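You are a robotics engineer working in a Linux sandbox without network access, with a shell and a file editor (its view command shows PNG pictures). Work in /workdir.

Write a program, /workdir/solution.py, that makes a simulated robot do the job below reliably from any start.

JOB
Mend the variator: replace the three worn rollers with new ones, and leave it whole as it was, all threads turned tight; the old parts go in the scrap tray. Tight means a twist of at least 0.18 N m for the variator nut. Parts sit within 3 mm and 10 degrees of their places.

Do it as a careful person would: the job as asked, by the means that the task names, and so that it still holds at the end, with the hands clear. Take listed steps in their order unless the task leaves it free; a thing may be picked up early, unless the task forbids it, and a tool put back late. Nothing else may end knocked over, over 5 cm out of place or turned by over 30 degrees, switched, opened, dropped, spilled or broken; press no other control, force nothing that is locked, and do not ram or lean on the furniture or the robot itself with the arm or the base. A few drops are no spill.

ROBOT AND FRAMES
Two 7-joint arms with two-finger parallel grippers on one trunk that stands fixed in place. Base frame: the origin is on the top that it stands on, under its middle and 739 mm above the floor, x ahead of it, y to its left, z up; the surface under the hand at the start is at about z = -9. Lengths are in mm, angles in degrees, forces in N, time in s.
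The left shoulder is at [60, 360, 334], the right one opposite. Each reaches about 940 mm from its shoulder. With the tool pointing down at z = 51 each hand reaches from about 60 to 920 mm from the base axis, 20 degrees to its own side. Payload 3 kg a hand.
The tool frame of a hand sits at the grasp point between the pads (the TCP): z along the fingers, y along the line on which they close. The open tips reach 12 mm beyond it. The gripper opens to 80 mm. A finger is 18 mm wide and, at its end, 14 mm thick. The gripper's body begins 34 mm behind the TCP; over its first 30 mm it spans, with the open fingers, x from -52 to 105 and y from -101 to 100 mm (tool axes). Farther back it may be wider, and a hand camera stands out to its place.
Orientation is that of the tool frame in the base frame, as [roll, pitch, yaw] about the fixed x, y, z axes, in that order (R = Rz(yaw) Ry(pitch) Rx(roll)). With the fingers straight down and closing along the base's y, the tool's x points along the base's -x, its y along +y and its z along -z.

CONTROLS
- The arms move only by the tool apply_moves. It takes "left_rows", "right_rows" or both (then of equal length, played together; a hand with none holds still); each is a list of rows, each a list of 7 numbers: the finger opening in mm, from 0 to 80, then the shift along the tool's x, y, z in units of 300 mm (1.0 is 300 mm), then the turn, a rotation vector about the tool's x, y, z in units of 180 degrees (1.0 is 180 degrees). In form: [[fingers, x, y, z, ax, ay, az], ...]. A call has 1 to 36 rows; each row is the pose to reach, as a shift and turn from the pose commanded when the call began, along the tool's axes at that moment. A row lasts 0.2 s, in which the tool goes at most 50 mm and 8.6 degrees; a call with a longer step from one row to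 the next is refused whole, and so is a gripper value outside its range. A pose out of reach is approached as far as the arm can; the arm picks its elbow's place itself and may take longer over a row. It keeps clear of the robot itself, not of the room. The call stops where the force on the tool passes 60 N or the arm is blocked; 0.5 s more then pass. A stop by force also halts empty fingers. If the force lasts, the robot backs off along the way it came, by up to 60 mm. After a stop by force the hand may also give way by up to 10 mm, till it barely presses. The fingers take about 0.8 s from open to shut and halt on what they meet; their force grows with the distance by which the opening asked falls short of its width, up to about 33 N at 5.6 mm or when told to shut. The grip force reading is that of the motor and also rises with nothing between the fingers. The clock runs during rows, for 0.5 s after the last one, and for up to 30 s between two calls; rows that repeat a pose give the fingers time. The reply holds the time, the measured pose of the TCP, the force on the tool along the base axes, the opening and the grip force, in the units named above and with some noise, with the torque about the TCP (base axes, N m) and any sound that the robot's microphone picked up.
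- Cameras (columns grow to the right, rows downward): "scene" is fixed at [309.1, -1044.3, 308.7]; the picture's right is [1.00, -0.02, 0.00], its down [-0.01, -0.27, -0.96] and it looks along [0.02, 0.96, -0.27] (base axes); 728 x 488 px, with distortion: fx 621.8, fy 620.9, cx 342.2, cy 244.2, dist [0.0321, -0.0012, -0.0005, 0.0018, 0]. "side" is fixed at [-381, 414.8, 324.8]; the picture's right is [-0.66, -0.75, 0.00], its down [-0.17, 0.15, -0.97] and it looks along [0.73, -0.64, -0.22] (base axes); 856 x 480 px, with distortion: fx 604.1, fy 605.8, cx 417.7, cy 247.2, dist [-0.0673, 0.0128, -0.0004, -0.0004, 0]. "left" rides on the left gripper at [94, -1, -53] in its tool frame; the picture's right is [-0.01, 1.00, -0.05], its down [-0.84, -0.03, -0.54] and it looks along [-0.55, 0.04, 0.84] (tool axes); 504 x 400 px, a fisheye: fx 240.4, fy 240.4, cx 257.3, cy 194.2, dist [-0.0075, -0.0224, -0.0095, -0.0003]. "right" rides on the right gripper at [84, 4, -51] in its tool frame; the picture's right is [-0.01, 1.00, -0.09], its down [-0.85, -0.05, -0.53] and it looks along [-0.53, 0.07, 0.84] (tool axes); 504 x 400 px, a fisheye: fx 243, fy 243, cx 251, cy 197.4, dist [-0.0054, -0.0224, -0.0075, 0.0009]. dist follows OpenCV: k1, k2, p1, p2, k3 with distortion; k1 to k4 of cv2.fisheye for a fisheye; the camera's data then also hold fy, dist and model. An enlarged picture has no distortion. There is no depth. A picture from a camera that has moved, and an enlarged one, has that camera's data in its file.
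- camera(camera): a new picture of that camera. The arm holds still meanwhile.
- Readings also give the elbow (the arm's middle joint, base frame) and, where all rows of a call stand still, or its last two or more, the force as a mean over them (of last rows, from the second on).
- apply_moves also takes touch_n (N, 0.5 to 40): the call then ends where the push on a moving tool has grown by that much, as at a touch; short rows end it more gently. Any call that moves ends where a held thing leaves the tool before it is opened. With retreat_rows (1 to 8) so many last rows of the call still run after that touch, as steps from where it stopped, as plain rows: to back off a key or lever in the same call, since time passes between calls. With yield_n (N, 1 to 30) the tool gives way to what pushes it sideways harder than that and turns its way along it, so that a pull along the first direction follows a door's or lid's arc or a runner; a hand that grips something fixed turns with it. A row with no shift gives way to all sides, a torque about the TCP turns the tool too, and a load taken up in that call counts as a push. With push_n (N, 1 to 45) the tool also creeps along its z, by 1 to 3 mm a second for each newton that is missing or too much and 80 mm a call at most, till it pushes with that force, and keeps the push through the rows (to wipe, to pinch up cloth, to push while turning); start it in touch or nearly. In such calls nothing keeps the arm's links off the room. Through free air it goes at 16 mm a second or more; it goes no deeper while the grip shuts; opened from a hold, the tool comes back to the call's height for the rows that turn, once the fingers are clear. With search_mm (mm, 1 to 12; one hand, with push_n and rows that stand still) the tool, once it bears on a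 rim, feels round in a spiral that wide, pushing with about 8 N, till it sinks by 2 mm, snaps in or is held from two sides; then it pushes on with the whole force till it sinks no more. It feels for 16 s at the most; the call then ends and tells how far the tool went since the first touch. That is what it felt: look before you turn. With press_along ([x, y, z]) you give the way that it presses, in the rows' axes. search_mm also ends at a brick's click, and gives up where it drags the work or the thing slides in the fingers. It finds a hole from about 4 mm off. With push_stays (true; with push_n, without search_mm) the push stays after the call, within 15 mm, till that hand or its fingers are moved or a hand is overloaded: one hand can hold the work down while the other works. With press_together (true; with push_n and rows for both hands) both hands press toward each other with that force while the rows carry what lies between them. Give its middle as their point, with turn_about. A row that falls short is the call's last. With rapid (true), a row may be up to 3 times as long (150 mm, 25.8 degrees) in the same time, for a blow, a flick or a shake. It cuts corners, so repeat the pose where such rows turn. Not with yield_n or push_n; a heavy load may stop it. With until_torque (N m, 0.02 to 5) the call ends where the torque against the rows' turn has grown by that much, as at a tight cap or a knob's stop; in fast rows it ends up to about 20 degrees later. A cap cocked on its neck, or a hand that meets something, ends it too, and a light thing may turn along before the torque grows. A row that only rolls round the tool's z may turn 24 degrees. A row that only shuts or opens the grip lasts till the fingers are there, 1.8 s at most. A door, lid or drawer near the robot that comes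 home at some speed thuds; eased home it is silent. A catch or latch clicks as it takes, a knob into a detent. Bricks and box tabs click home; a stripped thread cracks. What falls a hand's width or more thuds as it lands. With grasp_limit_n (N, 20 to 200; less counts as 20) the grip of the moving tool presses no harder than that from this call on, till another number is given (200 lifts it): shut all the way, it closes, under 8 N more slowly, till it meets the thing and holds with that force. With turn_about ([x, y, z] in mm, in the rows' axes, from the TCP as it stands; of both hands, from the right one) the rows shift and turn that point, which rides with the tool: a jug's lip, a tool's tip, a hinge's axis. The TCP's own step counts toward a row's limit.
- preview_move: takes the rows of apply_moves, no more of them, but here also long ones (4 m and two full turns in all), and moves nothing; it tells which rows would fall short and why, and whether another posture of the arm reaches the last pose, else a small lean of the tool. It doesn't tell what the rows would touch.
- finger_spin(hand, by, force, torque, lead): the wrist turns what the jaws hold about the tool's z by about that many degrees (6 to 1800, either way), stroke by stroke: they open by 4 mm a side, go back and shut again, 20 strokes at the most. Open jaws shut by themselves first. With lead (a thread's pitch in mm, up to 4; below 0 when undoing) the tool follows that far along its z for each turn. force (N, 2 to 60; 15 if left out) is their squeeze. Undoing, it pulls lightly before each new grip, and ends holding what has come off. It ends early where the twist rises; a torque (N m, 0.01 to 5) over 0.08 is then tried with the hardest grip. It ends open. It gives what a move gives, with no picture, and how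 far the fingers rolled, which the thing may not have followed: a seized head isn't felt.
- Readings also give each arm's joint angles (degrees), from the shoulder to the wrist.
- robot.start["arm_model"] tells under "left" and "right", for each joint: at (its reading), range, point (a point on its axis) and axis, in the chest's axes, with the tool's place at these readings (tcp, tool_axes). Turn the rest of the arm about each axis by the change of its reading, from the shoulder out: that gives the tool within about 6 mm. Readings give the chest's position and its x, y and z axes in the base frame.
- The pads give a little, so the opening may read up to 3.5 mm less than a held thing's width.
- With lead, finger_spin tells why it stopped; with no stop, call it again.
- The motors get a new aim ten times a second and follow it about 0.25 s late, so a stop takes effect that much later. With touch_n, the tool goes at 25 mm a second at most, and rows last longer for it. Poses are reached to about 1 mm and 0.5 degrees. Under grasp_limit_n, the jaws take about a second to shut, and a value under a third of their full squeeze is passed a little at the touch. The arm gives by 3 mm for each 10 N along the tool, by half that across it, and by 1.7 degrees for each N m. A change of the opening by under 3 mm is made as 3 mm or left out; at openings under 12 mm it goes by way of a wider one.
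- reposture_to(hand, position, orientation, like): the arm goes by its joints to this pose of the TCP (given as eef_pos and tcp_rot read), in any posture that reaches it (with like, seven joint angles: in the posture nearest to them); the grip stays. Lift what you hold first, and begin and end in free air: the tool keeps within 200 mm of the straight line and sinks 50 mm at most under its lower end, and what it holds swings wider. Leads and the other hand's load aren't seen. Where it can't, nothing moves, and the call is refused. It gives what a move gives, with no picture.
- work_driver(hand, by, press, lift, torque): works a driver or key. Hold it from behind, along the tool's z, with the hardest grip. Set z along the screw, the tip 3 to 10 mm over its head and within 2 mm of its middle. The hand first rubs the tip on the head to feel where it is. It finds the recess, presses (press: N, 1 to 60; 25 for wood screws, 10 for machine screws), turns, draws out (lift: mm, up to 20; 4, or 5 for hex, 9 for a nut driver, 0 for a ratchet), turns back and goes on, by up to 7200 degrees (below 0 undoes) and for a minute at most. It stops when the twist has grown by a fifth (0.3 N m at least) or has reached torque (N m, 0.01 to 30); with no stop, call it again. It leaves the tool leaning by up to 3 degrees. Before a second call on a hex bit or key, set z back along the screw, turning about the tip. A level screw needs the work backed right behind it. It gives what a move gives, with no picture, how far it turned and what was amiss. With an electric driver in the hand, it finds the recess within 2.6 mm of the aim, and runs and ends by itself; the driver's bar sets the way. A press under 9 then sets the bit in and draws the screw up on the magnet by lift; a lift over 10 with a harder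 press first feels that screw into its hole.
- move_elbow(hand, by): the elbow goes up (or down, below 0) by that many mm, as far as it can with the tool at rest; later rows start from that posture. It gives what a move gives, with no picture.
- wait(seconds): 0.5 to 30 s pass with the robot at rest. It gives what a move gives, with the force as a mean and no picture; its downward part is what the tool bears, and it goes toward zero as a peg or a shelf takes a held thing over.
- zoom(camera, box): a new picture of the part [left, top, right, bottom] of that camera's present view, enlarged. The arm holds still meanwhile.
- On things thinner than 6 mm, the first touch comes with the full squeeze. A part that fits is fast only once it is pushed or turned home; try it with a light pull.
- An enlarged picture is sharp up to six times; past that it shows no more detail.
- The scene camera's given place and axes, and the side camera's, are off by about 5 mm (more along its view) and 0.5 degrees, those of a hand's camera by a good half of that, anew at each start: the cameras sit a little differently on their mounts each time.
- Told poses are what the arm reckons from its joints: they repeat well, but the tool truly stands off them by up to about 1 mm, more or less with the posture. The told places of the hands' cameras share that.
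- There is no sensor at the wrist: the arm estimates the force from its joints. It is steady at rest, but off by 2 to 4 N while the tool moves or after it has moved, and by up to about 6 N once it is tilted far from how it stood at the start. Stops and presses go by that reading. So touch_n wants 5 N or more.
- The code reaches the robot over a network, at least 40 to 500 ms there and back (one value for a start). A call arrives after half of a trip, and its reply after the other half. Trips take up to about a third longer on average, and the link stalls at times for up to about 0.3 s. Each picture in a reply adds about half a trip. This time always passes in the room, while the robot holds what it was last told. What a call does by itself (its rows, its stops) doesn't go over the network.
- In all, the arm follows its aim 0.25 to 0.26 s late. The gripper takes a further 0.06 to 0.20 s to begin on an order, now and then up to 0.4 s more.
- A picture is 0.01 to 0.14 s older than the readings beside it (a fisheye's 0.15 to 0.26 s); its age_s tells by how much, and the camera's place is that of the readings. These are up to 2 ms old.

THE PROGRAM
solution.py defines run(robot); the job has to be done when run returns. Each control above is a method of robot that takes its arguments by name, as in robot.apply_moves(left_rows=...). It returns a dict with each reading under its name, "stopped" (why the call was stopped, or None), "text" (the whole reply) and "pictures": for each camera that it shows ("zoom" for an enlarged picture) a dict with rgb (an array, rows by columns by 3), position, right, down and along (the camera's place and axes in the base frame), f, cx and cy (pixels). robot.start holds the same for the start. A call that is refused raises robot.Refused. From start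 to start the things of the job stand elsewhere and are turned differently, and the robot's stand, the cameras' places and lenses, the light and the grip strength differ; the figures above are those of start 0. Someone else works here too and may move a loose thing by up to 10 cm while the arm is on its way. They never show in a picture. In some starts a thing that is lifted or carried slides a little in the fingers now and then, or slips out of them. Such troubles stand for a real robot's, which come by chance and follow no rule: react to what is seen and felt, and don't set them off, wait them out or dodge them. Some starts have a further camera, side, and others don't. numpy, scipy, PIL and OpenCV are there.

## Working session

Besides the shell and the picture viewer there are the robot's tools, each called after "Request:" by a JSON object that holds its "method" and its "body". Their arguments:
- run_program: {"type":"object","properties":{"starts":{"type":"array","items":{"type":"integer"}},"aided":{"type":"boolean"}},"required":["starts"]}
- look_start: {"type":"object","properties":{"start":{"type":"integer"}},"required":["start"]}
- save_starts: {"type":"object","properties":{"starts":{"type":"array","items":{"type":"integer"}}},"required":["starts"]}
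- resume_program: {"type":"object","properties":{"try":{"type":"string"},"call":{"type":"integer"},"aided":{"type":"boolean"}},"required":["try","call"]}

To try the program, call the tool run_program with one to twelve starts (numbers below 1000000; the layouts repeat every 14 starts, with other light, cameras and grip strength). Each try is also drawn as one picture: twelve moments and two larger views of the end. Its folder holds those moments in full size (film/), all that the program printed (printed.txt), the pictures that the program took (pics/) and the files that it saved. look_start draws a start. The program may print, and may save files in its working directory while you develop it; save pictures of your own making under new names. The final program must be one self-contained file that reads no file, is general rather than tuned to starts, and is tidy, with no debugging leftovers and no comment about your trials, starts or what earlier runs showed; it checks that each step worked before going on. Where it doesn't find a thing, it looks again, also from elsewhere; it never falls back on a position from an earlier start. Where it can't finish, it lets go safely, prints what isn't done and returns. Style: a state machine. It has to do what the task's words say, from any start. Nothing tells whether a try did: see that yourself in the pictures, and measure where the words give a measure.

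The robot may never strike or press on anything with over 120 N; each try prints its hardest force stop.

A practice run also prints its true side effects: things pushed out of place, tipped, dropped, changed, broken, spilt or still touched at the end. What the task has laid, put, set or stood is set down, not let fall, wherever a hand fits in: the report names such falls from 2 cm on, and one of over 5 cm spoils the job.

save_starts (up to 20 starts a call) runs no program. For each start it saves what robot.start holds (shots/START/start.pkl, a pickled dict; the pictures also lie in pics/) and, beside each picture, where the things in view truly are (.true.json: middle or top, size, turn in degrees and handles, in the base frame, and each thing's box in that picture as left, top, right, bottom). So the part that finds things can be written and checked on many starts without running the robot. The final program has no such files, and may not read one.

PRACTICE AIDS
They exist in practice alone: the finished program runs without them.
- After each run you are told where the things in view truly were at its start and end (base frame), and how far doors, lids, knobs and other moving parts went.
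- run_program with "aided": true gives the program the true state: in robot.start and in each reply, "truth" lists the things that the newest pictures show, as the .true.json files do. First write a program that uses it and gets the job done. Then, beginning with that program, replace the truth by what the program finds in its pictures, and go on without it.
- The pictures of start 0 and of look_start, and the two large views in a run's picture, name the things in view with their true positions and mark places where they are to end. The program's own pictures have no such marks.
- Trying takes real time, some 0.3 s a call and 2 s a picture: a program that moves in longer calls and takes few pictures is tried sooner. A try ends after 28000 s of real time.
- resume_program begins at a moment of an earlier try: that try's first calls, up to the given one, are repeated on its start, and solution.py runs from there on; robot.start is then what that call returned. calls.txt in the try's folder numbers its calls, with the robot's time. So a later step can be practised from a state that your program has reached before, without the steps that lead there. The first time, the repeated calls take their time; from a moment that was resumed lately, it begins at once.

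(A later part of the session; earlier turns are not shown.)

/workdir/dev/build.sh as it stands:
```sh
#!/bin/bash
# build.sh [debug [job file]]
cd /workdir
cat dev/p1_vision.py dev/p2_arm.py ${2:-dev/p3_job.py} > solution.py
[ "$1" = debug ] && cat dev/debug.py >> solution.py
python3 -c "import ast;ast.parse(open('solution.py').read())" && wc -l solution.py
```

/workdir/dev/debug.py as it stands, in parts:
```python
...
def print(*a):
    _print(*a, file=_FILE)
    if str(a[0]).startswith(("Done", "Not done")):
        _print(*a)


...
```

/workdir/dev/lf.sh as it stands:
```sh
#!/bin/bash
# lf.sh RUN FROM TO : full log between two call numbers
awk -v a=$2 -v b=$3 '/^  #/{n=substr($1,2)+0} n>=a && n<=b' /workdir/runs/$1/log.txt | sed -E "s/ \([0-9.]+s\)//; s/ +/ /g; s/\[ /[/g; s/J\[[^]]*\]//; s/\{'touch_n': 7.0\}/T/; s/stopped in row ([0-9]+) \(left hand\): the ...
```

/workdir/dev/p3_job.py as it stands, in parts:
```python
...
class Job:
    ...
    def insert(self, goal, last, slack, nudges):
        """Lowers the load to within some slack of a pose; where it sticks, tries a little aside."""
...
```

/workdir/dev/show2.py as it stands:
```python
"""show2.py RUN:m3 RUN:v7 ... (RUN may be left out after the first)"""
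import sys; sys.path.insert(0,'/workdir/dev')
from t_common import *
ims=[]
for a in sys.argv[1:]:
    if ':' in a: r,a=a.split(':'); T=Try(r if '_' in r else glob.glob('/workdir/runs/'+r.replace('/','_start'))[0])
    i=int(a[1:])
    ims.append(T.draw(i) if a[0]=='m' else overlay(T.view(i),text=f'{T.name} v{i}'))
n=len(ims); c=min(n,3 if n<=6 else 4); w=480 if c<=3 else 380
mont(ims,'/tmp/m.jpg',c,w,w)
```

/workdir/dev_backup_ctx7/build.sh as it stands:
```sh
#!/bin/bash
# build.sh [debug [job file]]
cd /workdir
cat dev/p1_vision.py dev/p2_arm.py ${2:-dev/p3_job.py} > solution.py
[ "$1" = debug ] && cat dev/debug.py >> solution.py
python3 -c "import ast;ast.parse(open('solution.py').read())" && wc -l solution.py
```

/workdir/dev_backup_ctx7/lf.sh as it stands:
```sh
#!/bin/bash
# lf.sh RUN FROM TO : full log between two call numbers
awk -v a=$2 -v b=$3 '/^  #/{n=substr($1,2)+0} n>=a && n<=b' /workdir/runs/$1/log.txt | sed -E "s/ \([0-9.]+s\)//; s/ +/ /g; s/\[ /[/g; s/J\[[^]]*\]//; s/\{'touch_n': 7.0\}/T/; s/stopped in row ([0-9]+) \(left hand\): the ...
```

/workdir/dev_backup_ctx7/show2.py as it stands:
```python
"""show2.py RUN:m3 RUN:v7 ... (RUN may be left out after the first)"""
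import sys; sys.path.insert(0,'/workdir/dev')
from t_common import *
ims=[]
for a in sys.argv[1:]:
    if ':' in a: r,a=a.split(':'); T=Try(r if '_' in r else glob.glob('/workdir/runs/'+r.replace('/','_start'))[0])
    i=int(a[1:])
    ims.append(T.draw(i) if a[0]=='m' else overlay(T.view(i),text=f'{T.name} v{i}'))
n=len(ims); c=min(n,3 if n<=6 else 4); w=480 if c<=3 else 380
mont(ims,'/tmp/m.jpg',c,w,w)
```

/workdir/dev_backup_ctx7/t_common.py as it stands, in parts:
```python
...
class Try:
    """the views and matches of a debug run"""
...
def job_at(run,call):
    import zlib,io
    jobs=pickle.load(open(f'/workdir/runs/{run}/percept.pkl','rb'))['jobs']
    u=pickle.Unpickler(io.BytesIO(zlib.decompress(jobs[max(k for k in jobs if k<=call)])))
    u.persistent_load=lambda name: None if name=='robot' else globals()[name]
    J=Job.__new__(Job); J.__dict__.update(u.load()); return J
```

```bash
cd /workdir; python3 - <<'E'
import sys; sys.path.insert(0,'/workdir/dev')
from t_common import *
T=Try('030_start115')
for i in (88,89,90,91,92,93,94,108,109):
    print(i,T.views[i]['call'],[(t['name'][:9],t['centre'],t['yaw'],t['tilt']) for t in T.views[i]['truth'] if t['name'] in (('ramp plate','variator pulley') if i<100 else ('thick washer',))])
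T=Try('030_start120'); J=job_at('030_start120',300); print(J.bench.board.p,J.bench.board.yaw,J.table,[(i.kind,i.middle,i.pose.tilt) for i in J.lying])
print([(t['name'][:9],t['centre'],t['yaw'],t['tilt']) for t in T.views[-2]['truth'] if 'nut' in t['name']])
E
dev/lf.sh 030_start115 440 454 130 | grep " m[0-9]"; dev/lf.sh 030_start115 480 510 130 | grep " m[0-9]"; python3 dev/show2.py 030/115:m118 m119 m120 m136 m137
```

```text
88 438 [('variator ', [342.0, -152.0, 44.0], -119.0, 0), ('ramp plat', [216.0, -63.0, 5.0], -106.0, 0)]
89 448 [('variator ', [342.0, -152.0, 44.0], -119.0, 0), ('ramp plat', [345.0, -182.0, 151.0], -120.0, 0)]
90 449 [('variator ', [342.0, -152.0, 44.0], -119.0, 0), ('ramp plat', [345.0, -182.0, 151.0], -120.0, 0)]
91 464 [('variator ', [342.0, -152.0, 44.0], -119.0, 0), ('ramp plat', [342.0, -152.0, 69.0], -120.0, 1)]
92 484 [('variator ', [342.0, -152.0, 44.0], -119.0, 0), ('ramp plat', [349.0, -181.0, 151.0], -113.0, 0)]
93 485 [('variator ', [342.0, -152.0, 44.0], -119.0, 0), ('ramp plat', [349.0, -181.0, 151.0], -113.0, 0)]
94 500 [('variator ', [342.0, -152.0, 44.0], -119.0, 0), ('ramp plat', [341.0, -152.0, 70.0], -119.0, 0)]
108 580 [('thick was', [225.0, 62.0, 8.0], -59.0, 0)]
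109 593 [('thick was', [220.0, 93.0, 8.0], -59.0, 0)]
[266.85 110.65  -0.29] 95.40063835113557 -0.2906381821623256 [('nut', array([259.42,  42.63,  12.69]), 0.0), ('washer', array([180.29, -96.65,   2.03]), 0.0015353739327910998), ('gear', array([186.33, -28.43,   3.77]), 0.0017090309335031255)]
[('variator ', [295.0, -1.0, 8.0], -80.0, 90)]
 #448 v89 m118 variator<visit_shaft 0.77 at [341.8 -152.9 -3.1] off [-0.3 -0.7 -0.3] yaw -119.3 tilt 0.2
 #449 v90 m119 load<line_up 0.71 at [344.8 -182.5 143.5] off [0.3 0.1 -0. ] yaw -119.3 tilt 0.6
 #484 v92 m121 variator<visit_shaft 0.75 at [341.7 -153.4 -3. ] off [-0.2 -0.7 -0.2] yaw -119.3 tilt 0.2
 #485 v93 m122 load<line_up 0.69 at [348.3 -182.1 143.9] off [-0.1 -0.2 -0.1] yaw -113.0 tilt 0.2
 #500 v94 m123 load<line_up 0.56 at [341.7 -153.4 62. ] off [0.1 0. 0. ] yaw -119.3 tilt 0.3
 #510 v95 m124 variator<visit_shaft 0.81 at [341.4 -153.8 -3.1] off [-0.2 -0.4 -0.3] yaw -119.4 tilt 0.3
```

View /tmp/m.jpg

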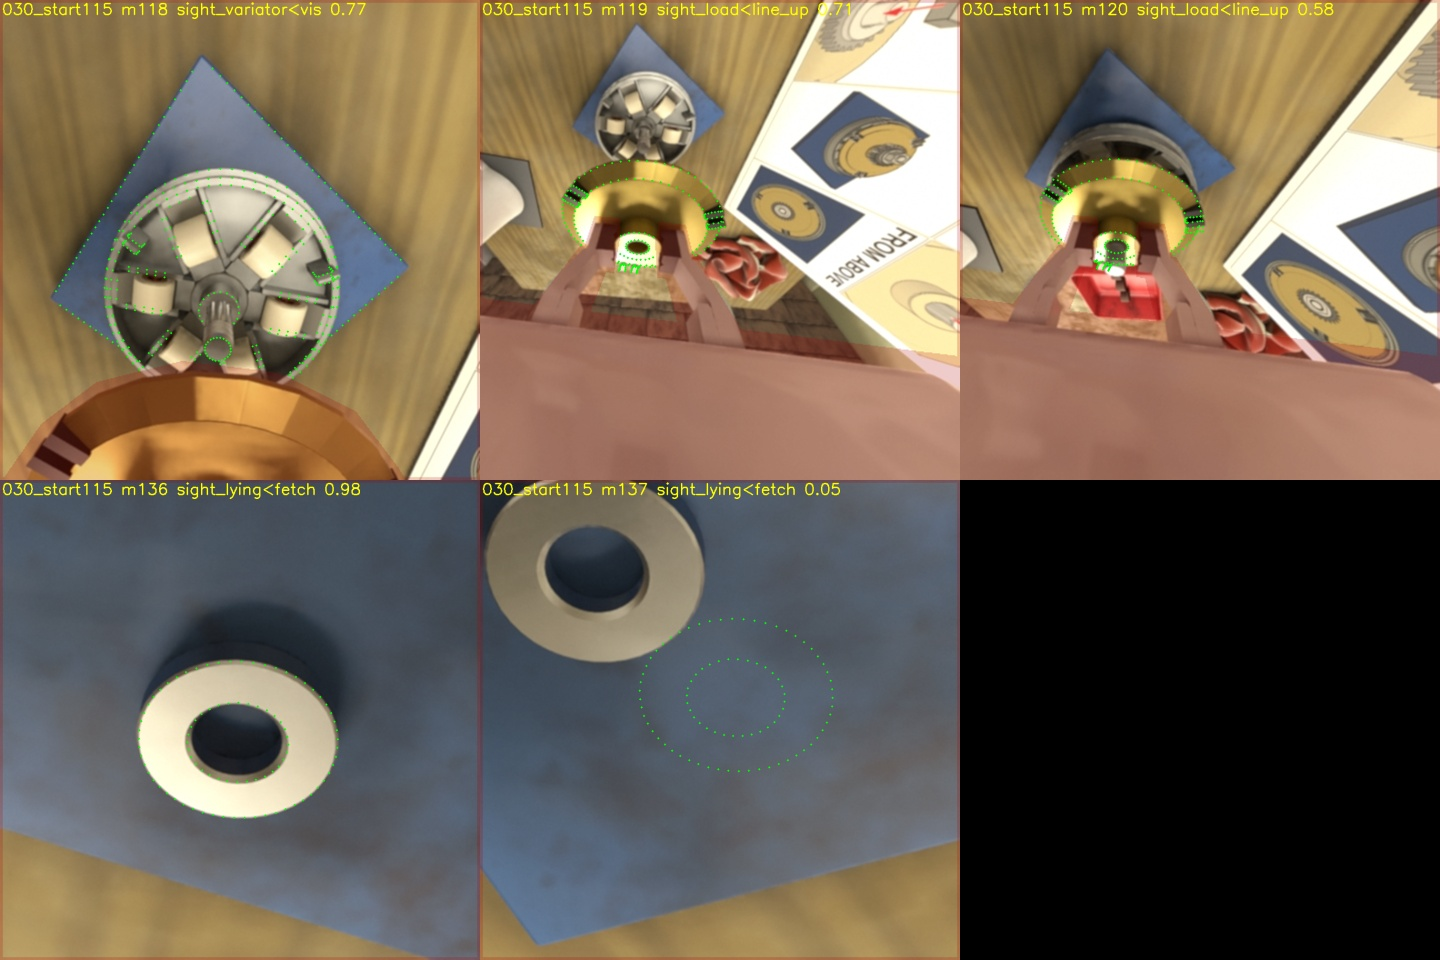

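```bash
cd /workdir && dev/build.sh && cp solution.py solution_ctx8_start.py && cp -r dev dev_backup_ctx8 && wc -l dev/p*.py && cat dev/p3_job.py
```

```text
1838 solution.py
  590 dev/p1_vision.py
  209 dev/p2_arm.py
 1039 dev/p3_job.py
   18 dev/plot_tight.py
 1856 total


# ------------------------------------------------------------------------------ the bench

LEFT_SPACE = ((300, -160, 190), (370, 120, 400))
RIGHT_SPACE = ((330, -680, 200), (520, -400, 600))
RIGHT_REST = pointing((500, -670, 550), -35)
RIGHT_BASE, LEFT_BASE, TRUNK = (60, -360), (60, 360), (0, 0)
# Zones: the least distances from those three, and the greatest from the left arm's base.
WORK_ZONE = (420, 340, 260, 668)        # the hand can lean to all sides
PARK_ZONE = (305, 285, 195, 720)        # the hand can stand upright
REACH_ZONE = (100, 120, 70, 885)        # the hand can get there somehow
LOOKOUTS = (((320, -90, 470), 0), ((340, 110, 430), -30), ((330, -230, 380), -10))
BENCH_MIDDLE, BENCH_HALF = (280, -100), 520


def in_zone(points, zone, margin=0.0):
    """Whether these places lie in a zone, by some margin."""
    distances = np.linalg.norm(points[..., None, :2] - (LEFT_BASE, RIGHT_BASE, TRUNK), axis=-1)
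    return (distances > np.add(zone[:3], margin)).all(-1) & (distances[..., 0] < zone[3] - margin)


def box(size, margin=0.0):
    """The corners of a box that stands on the origin."""
    x, y = size[0] / 2 + margin, size[1] / 2 + margin
    return np.array(list(itertools.product((-x, x), (-y, y), (0, size[2]))))


def within(place, pose, size, margin=0.0):
    """Whether a place lies over a box."""
    return all(abs(pose.inverse().place(place)[:2]) < np.divide(size[:2], 2) + margin)


class Bench:
    """A map of where the table and the board are bare, and of where tall things may stand."""

    CELL = 2.0

    def __init__(self, wide, close, board, variator, tray, design):
        self.board, self.design = board, design
        frame = Pose((*BENCH_MIDDLE, board.p[2]))
        table = Chart(wide, frame, BENCH_HALF, self.CELL)
        top = Chart(close, frame.raised(design.board[2]), BENCH_HALF, self.CELL)
        wide.hide(variator.place(np.vstack([box(design.foot, 10), 1.15 * design.bulk])))
        behind_variator = table.open & ~wide.shows(wide.pixels(table.points))
        self.points = table.points
        on_board = self.under(board.place(box(design.board)))
        wood = (self.under(board.place(box(design.board, 40))) & ~on_board
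                | self.under(variator.place(box(design.foot, 60))) & ~behind_variator)
        low = self.plain(table, wood, 0.2) | behind_variator | on_board
        self.bare = [low & ~on_board, self.plain(top, on_board, 0.5) & on_board]
        known = behind_variator | self.under(board.place(box(design.board, 12)))
        if tray:
            known |= self.under(tray.place(box(TRAY_SIZE, 18)))
        marks = self.broad((table.contrast() > 0.11) & table.open & ~known, 6)
        self.tall = self.broad(~self.broad(~self.broad(~low & ~known, 30) & ~marks, 150), 40)

    def broad(self, mask, width):
        """The parts of a mask that are at least this wide."""
        square = np.ones((int(width / self.CELL) | 1,) * 2)
        return cv2.morphologyEx(mask.astype(np.uint8), cv2.MORPH_OPEN, square) > 0

    @staticmethod
    def plain(chart, region, tolerance):
        """The cells that have the colour which is usual in a region."""
        change = np.log((chart.rgb + 4) / (np.median(chart.rgb[region & chart.open], axis=0) + 4))
        light = change.mean(2, keepdims=True)
        return ((np.linalg.norm(change - light, axis=2) < tolerance) & chart.open
                & (abs(light[..., 0] + 0.2) < 0.7) & (chart.contrast() < 0.13))

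    def draw(self, shape, points):
        mask = np.zeros(shape, np.float32)
        cells = np.rint(points[:, :2] / self.CELL).astype(np.int32)
        return cv2.fillConvexPoly(mask, cv2.convexHull(cells), 1)

    def under(self, outline):
        """The cells under an outline."""
        return self.draw(self.points.shape[:2], outline - self.points[0, 0]) > 0

    def avoids(self, mask, outline):
        """For each cell whether an outline, with its origin there, keeps off the masked cells."""
        reach = math.ceil(np.abs(outline[:, :2]).max() / self.CELL)
        kernel = self.draw((2 * reach + 1,) * 2, outline + reach * self.CELL)
        return cv2.filter2D(mask.astype(np.float32), -1, kernel) < 0.5

    def ground(self, place):
        """The point of the table or the board at a place."""
        inside = within(place, self.board, self.design.board)
        return np.array([*place[:2], self.board.p[2] + inside * self.design.board[2]])

    def is_tall(self, place):
        return self.tall[self.under(place + drum(3, 0, 0))].any()

    def shun(self, place):
        self.bare = [bare & ~self.under(place + drum(15, 0, 0)) for bare in self.bare]

    def nearest(self, cells, place):
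        places = self.points[cells]
        return self.ground(places[np.linalg.norm(places - place, axis=1).argmin()])

    def work_place(self, variator, others, margin):
        """The nearest free place at which all of the variator's seats are in reach."""
        taken = np.any([~self.bare[0]] + [self.under(item.outline(20)) for item in others], axis=0)
        free = (self.avoids(taken, box(self.design.foot, 5) @ variator.R.T)
                & self.avoids(self.tall, drum(110, 0, 0)) & in_zone(self.points, WORK_ZONE, margin + 8))
        return Pose(self.nearest(free, variator.p), variator.R) if free.any() else None

    def spots(self, part, variator, others, squeeze=0):
        """Free places for a part, the nearest to the variator first; their yaw is the hand's.

        Where there is none, the margins are squeezed.
        """
        taken = self.under(variator.place(box(self.design.foot, 20 - squeeze)))
        for item in others:
            taken |= self.under(item.room())
        tall = self.tall | self.under(variator.place(self.design.bulk))
        spots = []
        for yaw in (-70, -25, -115, 20, -160):
            hand = Pose(R=about("z", yaw))
            room = Item(part.name, part, Pose(), yaw=yaw).room(6 - squeeze / 3)
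            free = (np.logical_or(*(self.avoids(taken | ~bare, room) for bare in self.bare))
                    & self.avoids(tall, hand.place(box((162, 202, 0), 12 - squeeze) - (29, 0, 0)))
                    & in_zone(self.points, PARK_ZONE, -2 * squeeze) & (self.points[..., 0] > 120))
            if free.any():
                spots.append(hand.shifted(self.nearest(free, variator.p)))
        if not spots and squeeze < 14:
            return self.spots(part, variator, others, squeeze + 7)
        return sorted(spots, key=lambda spot: apart(spot.p, variator.p) + abs(spot.yaw + 60))


# -------------------------------------------------------------------------------- the job

WORN, NEW = "worn roller", "new roller"
WORN_COUNT = 3
CLEAR = 135.0           # height over the table at which a loaded hand clears the variator
LEAN = 28.0             # with this lean the pads' corners fit beside a seated roller
TIP_BACK, TIP_OVER = 22.0, 43.0     # from one of these leans to the other, a roller is laid flat
STROKE = 240.0          # turn of the wrist between two grips on the nut
PRESS = 14.0            # aiming this much too low keeps the variator from turning with the nut
TWIST = 0.18            # N m; a tight nut
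SIDEWAYS = ((0, 0.9, 0), (0, -0.9, 0))      # nudges: along the tool's x and y, and about its z
AROUND = ((1.6, 0, 0), (-1.6, 0, 0), (0, 1.6, 0), (0, -1.6, 0))
TURNED = ((0, 0, 1), (0, 0, -1), (0, 0, 2), (0, 0, -2))
PATIENCE = 4            # how often the job puts up with the same setback


class State(Enum):
    """The job's states. Each is carried out by the method of Job that has its name."""
    MAKE_ROOM = auto()
    SURVEY = auto()
    SLIDE_NEAR = auto()
    MEASURE = auto()
    UNDO_NUT = auto()
    TAKE_OFF = auto()
    LAY_DOWN = auto()
    INSPECT = auto()
    EXTRACT = auto()
    FIND_TRAY = auto()
    SCRAP = auto()
    RUMMAGE = auto()
    HUNT = auto()
    FETCH = auto()
    SEAT_ROLLER = auto()
    PUT_ON = auto()
    START_NUT = auto()
    RUN_DOWN_NUT = auto()
    TIGHTEN = auto()
    SLIDE_BACK = auto()
    RECOVER = auto()
    DONE = auto()


@dataclass(eq=False)
class Item:
    """A part off the variator. While it is held, its pose is in the tool's frame."""
    kind: str
    part: Part
    pose: Pose
    misses: int = 0
    yaw: float = None       # the hand's, when it laid the part down

    @property
    def middle(self):
        return self.pose.place(UP * self.part.height / 2)

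    def outline(self, margin=0.0):
        return self.part.outline(self.pose, margin)

    def room(self, margin=6.0):
        """The outline of a lying thing and of the fingers that will take it."""
        fingers = box((18, self.part.width + 36, 0), margin)
        yaws = range(0, 180, 30) if self.yaw is None else [self.yaw]
        return np.vstack([self.outline(margin)]
                         + [Pose(self.pose.p, about("z", yaw)).place(fingers) for yaw in yaws])


class Job:
    """What is known of the work, the choice of the next state, and the states themselves."""

    def __init__(self, robot):
        self.arm = Arm(robot, "left", LEFT_SPACE)
        self.idle_arm = Arm(robot, "right", RIGHT_SPACE)
        self.design, self.table, self.measured = Design(1.0), -5.0, False
        self.variator = self.home = self.tray = self.bench = None
        self.placed = False         # the variator has been brought to where it is worked on
        self.margin = 0.0           # by which that place lies within the hand's reach
        self.level = len(STACK)     # how many parts are on the shaft
        self.seats = dict.fromkeys(SEATS)       # what lies in each seat
        self.cream = None           # the colour of a good roller
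        self.held, self.lying, self.last_seen = None, [], None
        self.scrapped = []          # where the worn rollers lie, from the middle of the tray
        self.astray = None          # the kind of thing that may have fallen onto the variator
        self.mirages = []           # places where something only looked like a part from afar
        self.inspected = self.nut_down = self.jammed = self.tight = False

    def next_state(self):
        if gap(self.idle_arm.pose, RIGHT_REST)[0] > 30:
            return State.MAKE_ROOM
        if not self.variator or not self.bench:
            return State.SURVEY
        if self.held:
            return self.state_for_load()
        if self.tight:
            return State.SLIDE_BACK if max(gap(self.variator, self.home)) > 20 else State.DONE
        if not self.placed and not in_zone(self.variator.p, WORK_ZONE, self.margin):
            return State.SLIDE_NEAR
        if not self.measured:
            return State.MEASURE
        if not self.tray and len(self.scrapped) < WORN_COUNT:
            return State.FIND_TRAY
        if self.astray:
            return State.RUMMAGE
        if self.strays():
            return State.FETCH
        if self.missing():
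            return State.HUNT
        if self.renewed and not self.jammed:
            if self.level < len(STACK):
                return State.FETCH
            return State.TIGHTEN if self.nut_down else State.RUN_DOWN_NUT
        if self.level:
            return State.UNDO_NUT if self.level == len(STACK) else State.TAKE_OFF
        if not self.inspected:
            return State.INSPECT
        return State.EXTRACT if self.seats_with(WORN) else State.FETCH

    def state_for_load(self):
        if self.held.kind == WORN:
            return State.SCRAP if self.tray else State.FIND_TRAY
        if self.held.kind != self.wanted() or self.held.misses > 1:
            return State.LAY_DOWN
        if self.held.kind == NEW:
            by_its_ends = self.arm.width < self.design.roller_length + 1
            return State.SEAT_ROLLER if by_its_ends else State.LAY_DOWN
        if self.held.pose.tilt < 176:
            return State.LAY_DOWN
        return State.START_NUT if self.held.kind == "nut" else State.PUT_ON

    def seats_with(self, *kinds):
        return [angle for angle in SEATS if self.seats[angle] in kinds]

    @property
    def renewed(self):
        return self.inspected and len(self.seats_with(NEW)) == len(SEATS)

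    def strays(self):
        """The things that lie on top of the variator."""
        return [item for item in self.lying
                if apart(item.middle, self.variator.p) < 65 and item.middle[2] > self.table + 35]

    def wanted(self):
        """The kind of thing to pick up from the bench next, if any."""
        if self.renewed:
            return STACK[self.level] if self.level < len(STACK) else None
        if self.inspected and not self.seats_with(WORN):
            return WORN if len(self.scrapped) < WORN_COUNT else NEW
        return None

    def missing(self):
        """The kinds of thing that should lie on the bench, but whose place is not known."""
        return [kind for kind in (*STACK[self.level:], self.wanted())
                if kind and all(item.kind != kind for item in self.lying)]

    # Looking

    def look(self, points=None):
        """A view past what the hand holds."""
        view = self.arm.look(points)
        if self.held:
            view.hide(self.arm.pose.place(self.held.outline(2)))
        return view

    def lookouts(self):
        """Views of the whole bench, from one place after another."""
        for eye, yaw in LOOKOUTS:
            with suppress(OutOfReach):
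                self.arm.travel([[pointing(eye, yaw, 33, self.arm.mount.p)]], 0)
                yield self.look()

    def on_table(self, view, pose):
        """The pose on the table that looks the same in a view, but for its size."""
        eye = view.camera.p
        share = (self.table - eye[2]) / (pose.p[2] - eye[2])
        return Pose(eye + share * (pose.p - eye), about("z", pose.yaw))

    def find_blue(self, wide, shape, size, hole=0.0):
        """The pose of a thing with a blue foot, and a close view of it."""
        for score, rough in find_slabs(wide, (*BENCH_MIDDLE, self.table), BENCH_HALF,
                                       BLUE, size, hole, count=3):
            if score > 0.3:
                close = self.look(rough.place(box((*size[:2], 50), 20)))
                guesses = [guess.turned("z", quarter + turn) for guess in close.at_any_size(rough)
                           for quarter in (0, 90, 180, 270) for turn in (0, -2, 2, -4, 4)]
                score, pose = match(close, shape, guesses, 14, (3, 3, 10, 1, 1, 3), cell=0.8)
                if score > 0.5:
                    return self.on_table(close, pose), close
        return None, None

    def sight_variator(self):
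        """Brings the variator's pose up to date from where the hand is; gives the view."""
        view = self.look(self.variator.place(drum(85, 10, 60)))
        places, play = ([self.variator], 0.3) if self.measured else (view.at_any_size(self.variator), 8)
        turns = range(-44, 45, 2) if self.measured else range(-8, 9, 2)
< truncated lines 331-761 >
...), (spots[0], 36), (spots[0], 46))
                 if apart(spot, LEFT_BASE) < 770 + 3.3 * lean or lean > 40]
        goal = goals[self.arm.travel([[goal.at_height(self.table + CLEAR), goal] for goal in goals],
                                     self.table + CLEAR)]
        if tray_score(self.look(), tray) < 0.8 or self.lower(goal.raised(-3), 45, 45) > 26:
            self.tray = None
            raise Setback("the scrap tray is not where it was")
        self.check_load()
        self.scrapped.append(self.arm.pose.place(self.held.middle) - self.tray.p)
        self.let_go(6, 50)

    def rummage(self):
        """Looks from all sides for a thing that may have fallen onto the variator."""
        kind, views = self.astray, []
        self.arm.jaws(80)
        for turn in (110, 0, -110):
            views.append(self.visit_shaft(self.arm.easy_yaw(self.variator.p) + turn))
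        self.astray = None
        if kind == STACK[self.level] and self.sight_on_shaft(kind):
            self.level += 1
            return
        item = self.find_stray(views, kind)
        if item and self.seat_of(item) is not None:
            self.seats[self.seat_of(item)] = kind
        elif item:
            self.lying.append(item)

    def as_item(self, kind, pose):
        """A thing whose axis is the pose's z; a roller counts as lying or as standing."""
        item, roller = Item(kind, self.design.parts.get(kind, self.design.standing_roller), pose), self.design.roller
        if kind in STACK or pose.tilt < 45:
            return item
        axes = about("z", heading(pose.R[:, 2]) - 90) @ about("x", 90 - pose.tilt)
        return Item(kind, roller, roller.around(item.middle, axes))

    def is_known(self, item):
        """Whether a thing is at the place of one that is accounted for."""
        seats = [self.variator @ self.design.seat(angle) for angle in self.seats_with(WORN, NEW)]
        others = self.lying + [Item(NEW, self.design.roller, seat) for seat in seats]
        in_stack = apart(item.middle, self.variator.p) < 6 and item.pose.p[2] < self.table + item.part.seat - 2
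        return in_stack or any(np.linalg.norm(item.middle - other.middle) < 11 for other in others)

    def find_stray(self, views, kind):
        """The thing of a kind that these views show loose on or by the variator, if any."""
        design, part = self.design, self.design.parts.get(kind, self.design.standing_roller)
        for view, angle in itertools.product(views, self.seats_with(kind)):
            view.discount(design.roller.shape, self.variator @ design.seat(angle))
        fits = []
        layers = ((7 + part.height / 2, 115, 30), (46, 50, 60), (56, 50, 60), (66, 50, 60))
        for view, (height, radius, tilt) in itertools.product(views, layers):
            guesses = part.tumbled(self.variator.p + UP * height, tilt if kind in STACK else 90)
            for pose in search(view, part.shape, guesses, radius, 1.0, count=8, spacing=10):
                if self.has_colour(view, self.as_item(kind, pose)):
                    score, pose = refine([view], part.shape, search(view, part.shape, part.turns(pose), 2, 0.5)[0], LOOSE)
                    if score > 0.35 and not self.is_known(self.as_item(kind, pose)):
                        score, pose = triangulate(view, views, part.shape, pose)
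                        fits.append((score, self.as_item(kind, pose)))
        for angle in self.seats_with(None) * (kind not in STACK):
            score, pose = refine(views, design.roller.shape, self.variator @ design.seat(angle), (3, 3, 2, 1, 1, 3))
            fits.append((score + 0.08, Item(kind, design.roller, pose)))
        fits = [(score, item) for score, item in fits if not self.is_known(item)
                and sum(self.has_colour(view, item) for view in views) > 1]
        self.fits = fits
        score, item = max(fits, key=lambda fit: fit[0], default=(0, None))
        return item if score > 0.55 else None

    def glimpse(self, kind, place):
        """The thing of a kind that, from afar, seems to lie at a place; or None."""
        design, ground = self.design, Pose(self.bench.ground(place))
        forms = [design.parts[kind]] if kind in STACK else [design.roller, design.standing_roller]
        view = self.look(forms[0].outline(ground, forms[0].radius + 5))
        for part in forms:
            score, pose = match(view, part.shape, part.turns(ground), part.radius, ON_GROUND)
            item = Item(kind, part, pose.levelled())
            if score > 0.55 and self.has_colour(view, item):
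                return item
        return None

    def hunt(self):
        """Looks over the bench for a kind of thing whose place is not known."""
        kind = self.missing()[0]
        near = self.bench.board.p if self.last_seen is None or kind == NEW else self.last_seen
        radius = self.design.parts.get(kind, self.design.roller).radius
        count = len(self.seats_with(None)) if kind == NEW else 1
        self.arm.jaws(80)
        glimpsed = []
        for wide in self.lookouts():
            earlier = list(glimpsed)
            places = find_blobs(wide, (*BENCH_MIDDLE, self.table + 12), BENCH_HALF, radius, 24)
            for place in sorted(places, key=lambda place: apart(place, near)):
                if (any(apart(place, item.middle) < item.part.radius + 4 for item in self.lying)
                        or any(apart(place, mirage) < 15 for mirage in self.mirages)
                        or apart(place, self.variator.p) < 60 or not in_zone(place, REACH_ZONE)
                        or self.tray and within(place, self.tray, TRAY_SIZE)):
                    continue
                item = self.glimpse(kind, place)
                if item:
                    glimpsed.append(item.middle)
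                    if not self.bench.is_tall(place) or any(apart(item.middle, p) < 5 for p in earlier):
                        self.lying.append(item)
                        count -= 1
                if not count:
                    break
            if kind not in self.missing():
                return
        self.astray, self.mirages = kind, []
        raise Setback(f"the {kind} is not in sight")

    def fetch(self):
        """Picks up the thing that is in the way, or else the one that is wanted next."""
        def ease(item):
            ways = self.ways_to_take(item)
            return -item.misses, -ways[0][1] if ways else -99, apart(item.pose.p, LEFT_BASE)

        item = max(self.strays() or [item for item in self.lying if item.kind == self.wanted()], key=ease)
        for _ in range(3):
            ways, before = self.ways_to_take(item), replace(item)
            if not ways:
                print("  no way")
                break
            hover = self.table + np.interp(apart(before.middle, LEFT_BASE), (200, 320), (75, CLEAR))
            try:
                tool, width, play = ways[self.arm.travel([[way[0].raised(50), way[0]] for way in ways], hover)]
            except OutOfReach:
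                break
            self.arm.jaws(width + play)
            if not self.sight_lying(item, 12):
                break
            turn = nearest_turn(item.pose.yaw - before.pose.yaw, 0, item.part.period)
            if (np.linalg.norm(item.middle - before.middle) < 6 and abs(turn) < 12
                    and item.pose.R[:, 2] @ before.pose.R[:, 2] > 0.99):
                item.misses += 1
                self.grasp(item, Pose(item.middle, about("z", turn)) @ tool.shifted(-before.middle), width, play, 22)
                self.lying.remove(item)
                self.lift(item, 30, self.way_out(item))
                return
        self.lying.remove(item)
        self.mirages.append(item.middle)
        self.last_seen = item.middle
        self.astray = item.kind if apart(item.middle, self.variator.p) < 110 else None
        raise Setback(f"the {item.kind} is not to be had where it was seen")

    def way_out(self, item):
        """The shift that frees a thing from under the variator's overhanging parts."""
        outward = (item.middle - self.variator.p) * (1, 1, 0)
        over = [radius for radius, bottom, _ in self.design.variator[self.level].solids
                if self.table + bottom > item.middle[2]]
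        lack = max(over, default=-math.inf) + item.part.radius + 3 - np.linalg.norm(outward)
        return outward / np.linalg.norm(outward) * lack + UP * 2 if lack > 0 else np.zeros(3)

    def seat_roller(self):
        """Lowers the held roller into an empty seat, as far as the fingers fit."""
        angle = self.seats_with(None)[0]
        seat = self.visit_seat(angle)
        self.sight_load()
        goal = pointing(seat.p + UP * self.held.part.height / 2, seat.yaw, LEAN, self.held.middle * (1, 0, 1))
        lowest = pointing(seat.p + UP * 15 * self.design.scale, seat.yaw, LEAN, PAD_CORNER)
        if lowest.p[2] > goal.p[2] + 7:
            self.held.misses += 2
            raise Setback("the roller sits too high in the fingers")
        self.insert(goal.at_height(max(goal.p[2], lowest.p[2])), 16, 1.8, SIDEWAYS)
        self.seats[angle], self.inspected = NEW, False
        self.let_go(4, 85)

    def put_on(self):
        """Puts the held part on the shaft."""
        arm, item, part = self.arm, self.held, self.held.part
        yaw = nearest_turn(self.variator.yaw + facing(item.pose.inverse()), self.work_yaw(), part.period)
        self.visit_shaft(yaw, back=30 if item.kind == "plate" else 0)
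        height = self.design.shaft_top - 5
        in_line = self.line_up()
        self.insert(in_line.raised(height), 18, 3.4, AROUND)
        if item.kind == "plate":
            self.insert(in_line.raised(part.seat + 12), height - part.seat - 12, 2.8, AROUND)
            in_line, height = self.line_up(), part.seat + 12
        self.insert(in_line.raised(part.seat - 1.5), height - part.seat + 1.5, 2.8 if item.kind == "plate" else 11.5, TURNED)
        self.let_go(8, self.table + CLEAR - arm.pose.p[2])
        self.level += 1
        self.top_part(yaw)

    def start_nut(self):
        """Sets the held nut on the shaft, and turns it till it withstands a light pull."""
        arm, nut = self.arm, self.held
        yaw = nearest_turn(self.variator.yaw + facing(nut.pose.inverse()),
                           arm.easy_yaw(self.variator.p) + STROKE / 2, nut.part.period)
        self.visit_shaft(yaw)
        on_shaft = self.lower(self.line_up().raised(self.design.shaft_top - 5), 18) < 6.5
        self.check_load()
        nut.misses += 1
        if not on_shaft:
            raise Setback("the nut does not go onto the shaft")
        arm.roll(STROKE, 1 + self.design.pitch * STROKE / 360)
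        if arm.creep(arm.pose.raised(7), step=1):
            raise Setback("the nut's thread does not take")
        self.let_go(8, self.table + CLEAR - arm.pose.p[2])
        self.level, self.nut_down = self.level + 1, False

    def run_down_nut(self):
        """Screws the nut down stroke by stroke, till it is just short of the washer."""
        nut = self.grip_nut(STROKE / 2)
        turn = 360 * (nut.pose.p[2] - self.table - nut.part.seat - 0.5) / self.design.pitch
        while turn > 20:
            stroke, turn = min(turn, STROKE), turn - STROKE
            if not self.arm.roll(stroke, self.design.pitch * stroke / 360, until_torque=2 * TWIST):
                break
            if turn > 20:
                self.regrip_nut(nut, STROKE)
        self.arm.jaws(nut.part.width + 8.5)
        self.nut_down = True

    def tighten(self):
        """Presses the variator on the table by its nut, and turns the nut slowly till it is tight.

        It is tight when the wrist reads the twist, or when its flats force the jaws apart.
        """
        arm, stiff = self.arm, False
        nut = self.grip_nut(STROKE / 2)
        width, first = arm.width, len(arm.torques) - 7
        arm.roll(0.4, PRESS, step=0.1)
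        for _ in range(int(STROKE / 6)):
            ran = arm.roll(6, self.design.pitch * 6 / 360, step=3)
            twists = arm.torques[first:] - np.percentile(arm.torques[first:], 35)
            stiff = arm.width > width + 1 or any(
                twists[-count:].mean() > TWIST + 0.3 / math.sqrt(count) for count in (3, 5, 8, 12))
            if stiff or not ran:
                break
        arm.roll(0.4, -PRESS * ran, step=0.1)
        arm.jaws(nut.part.width + 8.5)
        self.nut_down = self.top_part(facing(arm.pose)).pose.p[2] < self.table + nut.part.seat + 1.2
        self.tight, self.jammed = stiff and self.nut_down, stiff and not self.nut_down
        if not self.tight:
            raise Setback("the nut jams" if self.jammed else "the nut is not tight yet")

    def slide_back(self):
        """Slides the variator back to where it stood."""
        self.slide_to(self.home.at_height(self.table))

    def recover(self):
        """Takes stock of what the hand holds, and draws it clear."""
        arm = self.arm
        arm.jaws(arm.opening)
        if self.held and arm.width < 5:
            print(f"The {self.held.kind} was dropped.")
            self.astray = self.held.kind if apart(arm.pose.p, self.variator.p) < 200 else None
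            self.held, self.last_seen = None, arm.pose.p
        if not self.held and not arm.opening:
            arm.jaws(min(arm.width + 7, 80))
        arm.move(arm.pose.at_height(max(arm.pose.p[2], arm.headroom)), step=6)

    def undone(self):
        """What is still to do."""
        steps = {"the worn rollers are not all in the scrap tray": len(self.scrapped) >= WORN_COUNT,
                 "the new rollers are not all in their seats": self.renewed,
                 f"not back on the shaft: {', '.join(STACK[self.level:])}": self.level == len(STACK),
                 "the nut is not tightened": self.tight}
        return [step for step, done in steps.items() if not done]

    def leave(self):
        """Takes the hand clear, after laying down what it may still hold."""
        for step in (self.recover, self.lay_down, self.recover, self.lay_down, self.withdraw):
            try:
                if self.held or step != self.lay_down:
                    step()
            except (Setback, self.arm.robot.Refused) as setback:
                print(f"LEAVE: {setback}")

    def withdraw(self):
        self.arm.follow(self.arm.approach(self.arm.pose, self.arm.headroom)[1::-1])


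def run(robot):
    job, setbacks = Job(robot), Counter()
    state = job.next_state()
    for _ in range(200):
        if state is State.DONE or max(setbacks.values(), default=0) > PATIENCE:
            break
        print(state.name)
        try:
            getattr(job, state.name.lower())()
            state = job.next_state()
        except (Setback, robot.Refused) as setback:
            print(f"{state.name}: {setback}")
            setbacks[state, str(setback)] += 1
            state = State.RECOVER
    job.leave()
    print(f"Not done: {'; '.join(job.undone())}." if job.undone() else "Done: the variator is mended.")
```

```bash
cd /workdir && cat dev/p2_arm.py
```

```text
# ------------------------------------------------------------------------------- the arms

class Setback(Exception):
    """A step did not work; the job takes stock and tries again."""


class OutOfReach(Setback):
    """The arm finds no posture for a pose."""


def pointing(place, yaw, lean=0.0, point=(0, 0, 0)):
    """The pose that puts a point of the tool at a place, with the fingers down.

    The hand's camera faces the yaw, and a lean lifts it.
    """
    axes = about("z", yaw) @ np.diag([-1.0, 1.0, -1.0]) @ about("y", lean)
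    return Pose(place - axes @ point, axes)


def facing(tool):
    return heading(tool.R[:, 1]) - 90


def leaning(tool):
    return math.degrees(math.asin(tool.R[2, 0]))


def gap(a, b):
    """The distance and the angle between two poses."""
    return np.linalg.norm(a.p - b.p), np.linalg.norm(to_vector(a.R.T @ b.R))


def between(start, end, step, turn=8.0):
    """Poses that lead straight from one to another, at most a step and a turn apart."""
    distance, angle = gap(start, end)
    count = max(1, math.ceil(distance / step), math.ceil(angle / turn))
    swing = to_vector(start.R.T @ end.R)
    return [Pose(start.p + share * (end.p - start.p), start.R @ from_vector(share * swing))
            for share in np.arange(1, count + 1) / count]


def in_way(tool, width, play, points):
    """How many of the points lie where the gripper or its fingers, as they shut, would be."""
    x, y, z = tool.inverse().place(points).T
    beside = abs(y) - width / 2
    fingers = (abs(x) < 10.5) & (beside > -1) & (beside < play / 2 + 15.5) & (z < FINGER_TIP)
    return np.count_nonzero(fingers | (abs(x - 28) < 84) & (abs(y) < 105) & (z < -30))


class Arm:
    """One arm with its gripper and its camera."""

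    STRIDE = 30.0       # length of a row in free air
    TOUCH = 7.0         # the rise in force that counts as a touch

    def __init__(self, robot, side, space):
        self.robot, self.side, self.space = robot, side, space
        self.headroom, self.torques = 380.0, []
        self.read(robot.start)
        self.opening = 80.0
        self.lens = robot.start["pictures"][side]
        self.mount = self.pose.inverse() @ camera_pose(self.lens)
        model = robot.start["arm_model"][side]
        self.shoulder = np.add(robot.start["chest position"], model["point"][0])
        self.sense = 1 if side == "left" else -1
        self.twists = sorted(self.sense * end for end in model["range"][6])

    def read(self, reply):
        def reading(name):
            return reply[f"{self.side}_{name}"]

        self.pose = Pose(reading("eef_pos"), about("xyz", reading("tcp_rot")))
        self.width, self.joints = reading("width"), reading("joint angles")
        self.torques.append(reading("moment")[2])

    def rows(self, poses):
        steps = [self.pose.inverse() @ pose for pose in poses]
        return [[self.opening, *(step.p / 300), *(to_vector(step.R) / 180)] for step in steps]

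    def send(self, rows, **limits):
        """Plays rows; tells whether they ran to their end."""
        reply = self.robot.apply_moves(**{f"{self.side}_rows": np.array(rows).tolist()}, **limits)
        self.read(reply)
        return not reply["stopped"]

    def reaches(self, poses):
        try:
            reply = self.robot.preview_move(
                **{f"{self.side}_rows": np.array(self.rows(poses)).tolist()})
        except self.robot.Refused:
            return False
        return "fall short" not in reply["text"]

    def follow(self, corners, step=STRIDE):
        """Goes through free air by way of these poses."""
        poses = [pose for start, end in zip([self.pose] + corners, corners)
                 for pose in between(start, end, step)] + corners[-1:]
        for first in range(0, len(poses), 20):
            leg = poses[first:first + 20]
            if not self.send(self.rows(leg)) or max(gap(self.pose, leg[-1])) > 7:
                raise Setback(f"the {self.side} arm was held up")

    def move(self, goal, step=15.0):
        self.follow([goal], step)

    def creep(self, goal, step=1.5):
        """Goes slowly toward a pose; tells whether it got there without a touch."""
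        while True:
            poses = between(self.pose, goal, step)
            if not self.send(self.rows(poses[:36]), touch_n=self.TOUCH):
                return False
            if len(poses) <= 36:
                return True

    def drag(self, goal):
        """Moves to a pose against friction, and then takes back what the arm has given."""
        given = np.zeros(3)
        for _ in range(3):
            if gap(self.pose, goal)[0] > 4 > np.linalg.norm(given) / 4:
                ran = self.send(self.rows(between(self.pose, goal, 6)))
                given = ran * (given + goal.p - self.pose.p)
        self.send(self.rows(between(self.pose, self.pose.shifted(-given), 6)))

    def jaws(self, opening):
        self.opening = float(opening)
        self.send(self.rows([self.pose] * 2))

    def roll(self, angle, advance=0.0, step=20.0, **limits):
        """Turns about the tool's z while it advances along it; tells whether nothing stopped it."""
        count = math.ceil(abs(angle) / step)
        return self.send([[self.opening, 0, 0, share * advance / 300, 0, 0, share * angle / 180]
                          for share in np.arange(1, count + 1) / count], **limits)

    def easy_yaw(self, place):
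        """The yaw at which the wrist is in the middle of its range over a place."""
        return heading(place - self.shoulder) + np.mean(self.twists)

    def swing(self, pose, twist, swivel=0.0):
        """Goes to a pose by the joints, with about this twist of the wrist and of the upper arm."""
        azimuth = heading(pose.p - self.shoulder)
        twist = np.clip(twist, self.twists[0] + 45, self.twists[1] - 45)
        like = [-self.sense * azimuth - swivel, 10, swivel, 120, 0, 55, self.sense * twist]
        try:
            self.read(self.robot.reposture_to(
                hand=self.side, position=pose.p.tolist(), like=[float(angle) for angle in like],
                orientation=Rotation.from_matrix(pose.R).as_euler("xyz", True).tolist()))
        except self.robot.Refused:
            return False
        return max(gap(self.pose, pose)) < 5

    def unwind(self):
        """Takes an easy posture at the place where the hand is."""
        return self.swing(pointing(self.pose.p, self.easy_yaw(self.pose.p)), np.mean(self.twists))

    def approach(self, pose, height):
        """The way from the arm's free space to a pose, by way of a point at a height over it."""
        return [Pose(np.clip(pose.p, *self.space), pose.R),
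                pose.at_height(max(pose.p[2], height)), pose]

    def short_cut(self, poses, height):
        """Goes straight over to the first of the poses, if the arm's posture suits them all."""
        goal = poses[0]
        twist = (self.sense * self.joints[6] + nearest_turn(facing(goal) - facing(self.pose), 0)
                 + heading(self.pose.p - self.shoulder) - heading(goal.p - self.shoulder))
        if abs(self.joints[2]) > 50 or not self.twists[0] + 15 < twist < self.twists[1] - 15:
            return False
        start, end = self.approach(self.pose, self.headroom)[1], self.approach(goal, height)[1]
        halfway = Pose((start.p + end.p) / 2, start.R @ from_vector(to_vector(start.R.T @ end.R) / 2))
        route = [start, halfway.at_height(max(start.p[2], end.p[2])), end, goal]
        if not self.reaches(route + poses[1:]):
            return False
        self.headroom = height
        self.follow(route)
        return True

    def travel(self, options, height):
        """Goes to the first pose of an option whose poses are all in reach; gives its number."""
        if self.short_cut(options[0], height):
            return 0
        self.follow(self.approach(self.pose, self.headroom)[1::-1])
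        self.headroom = height
        for swivel, (number, poses) in itertools.product((0, -35, 35), enumerate(options)):
            stage, *route = self.approach(poses[0], height)
            twist = facing(stage) - heading(poses[0].p - self.shoulder)
            twists = [nearest_turn(twist, np.mean(self.twists) + slack) for slack in (0, -45, 45)]
            for twist, lean in dict.fromkeys(itertools.product(twists, (round(leaning(stage)), 0))):
                posture = pointing(stage.p, facing(stage), lean), twist, swivel
                staged = self.swing(*posture) or self.unwind() and self.swing(*posture)
                if staged and self.reaches(route + poses[1:]):
                    self.follow(route)
                    return number
        raise OutOfReach(f"the {self.side} arm does not reach {options[0][0].p.round()}")

    def look(self, points=None):
        """A view from the hand's camera, enlarged to the given points."""
        camera = self.pose @ self.mount
        if points is None:
            picture = self.robot.camera(camera=self.side)["pictures"][self.side]
        else:
            pixels = project(self.lens, camera.inverse().place(points))
            size = np.array(np.shape(self.lens["rgb"])[1::-1]) - 1
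            low, high = np.clip(pixels.min(0), 0, size), np.clip(pixels.max(0), 0, size)
            side = np.clip((high - low).max(), 60, size.min())
            corner = np.clip((low + high - side) / 2, 0, size - side)
            box = [int(v) for v in (*corner, *(corner + side))]
            picture = self.robot.zoom(camera=self.side, box=box)["pictures"]["zoom"]
        return View(picture, camera, self.pose, self.width)
```

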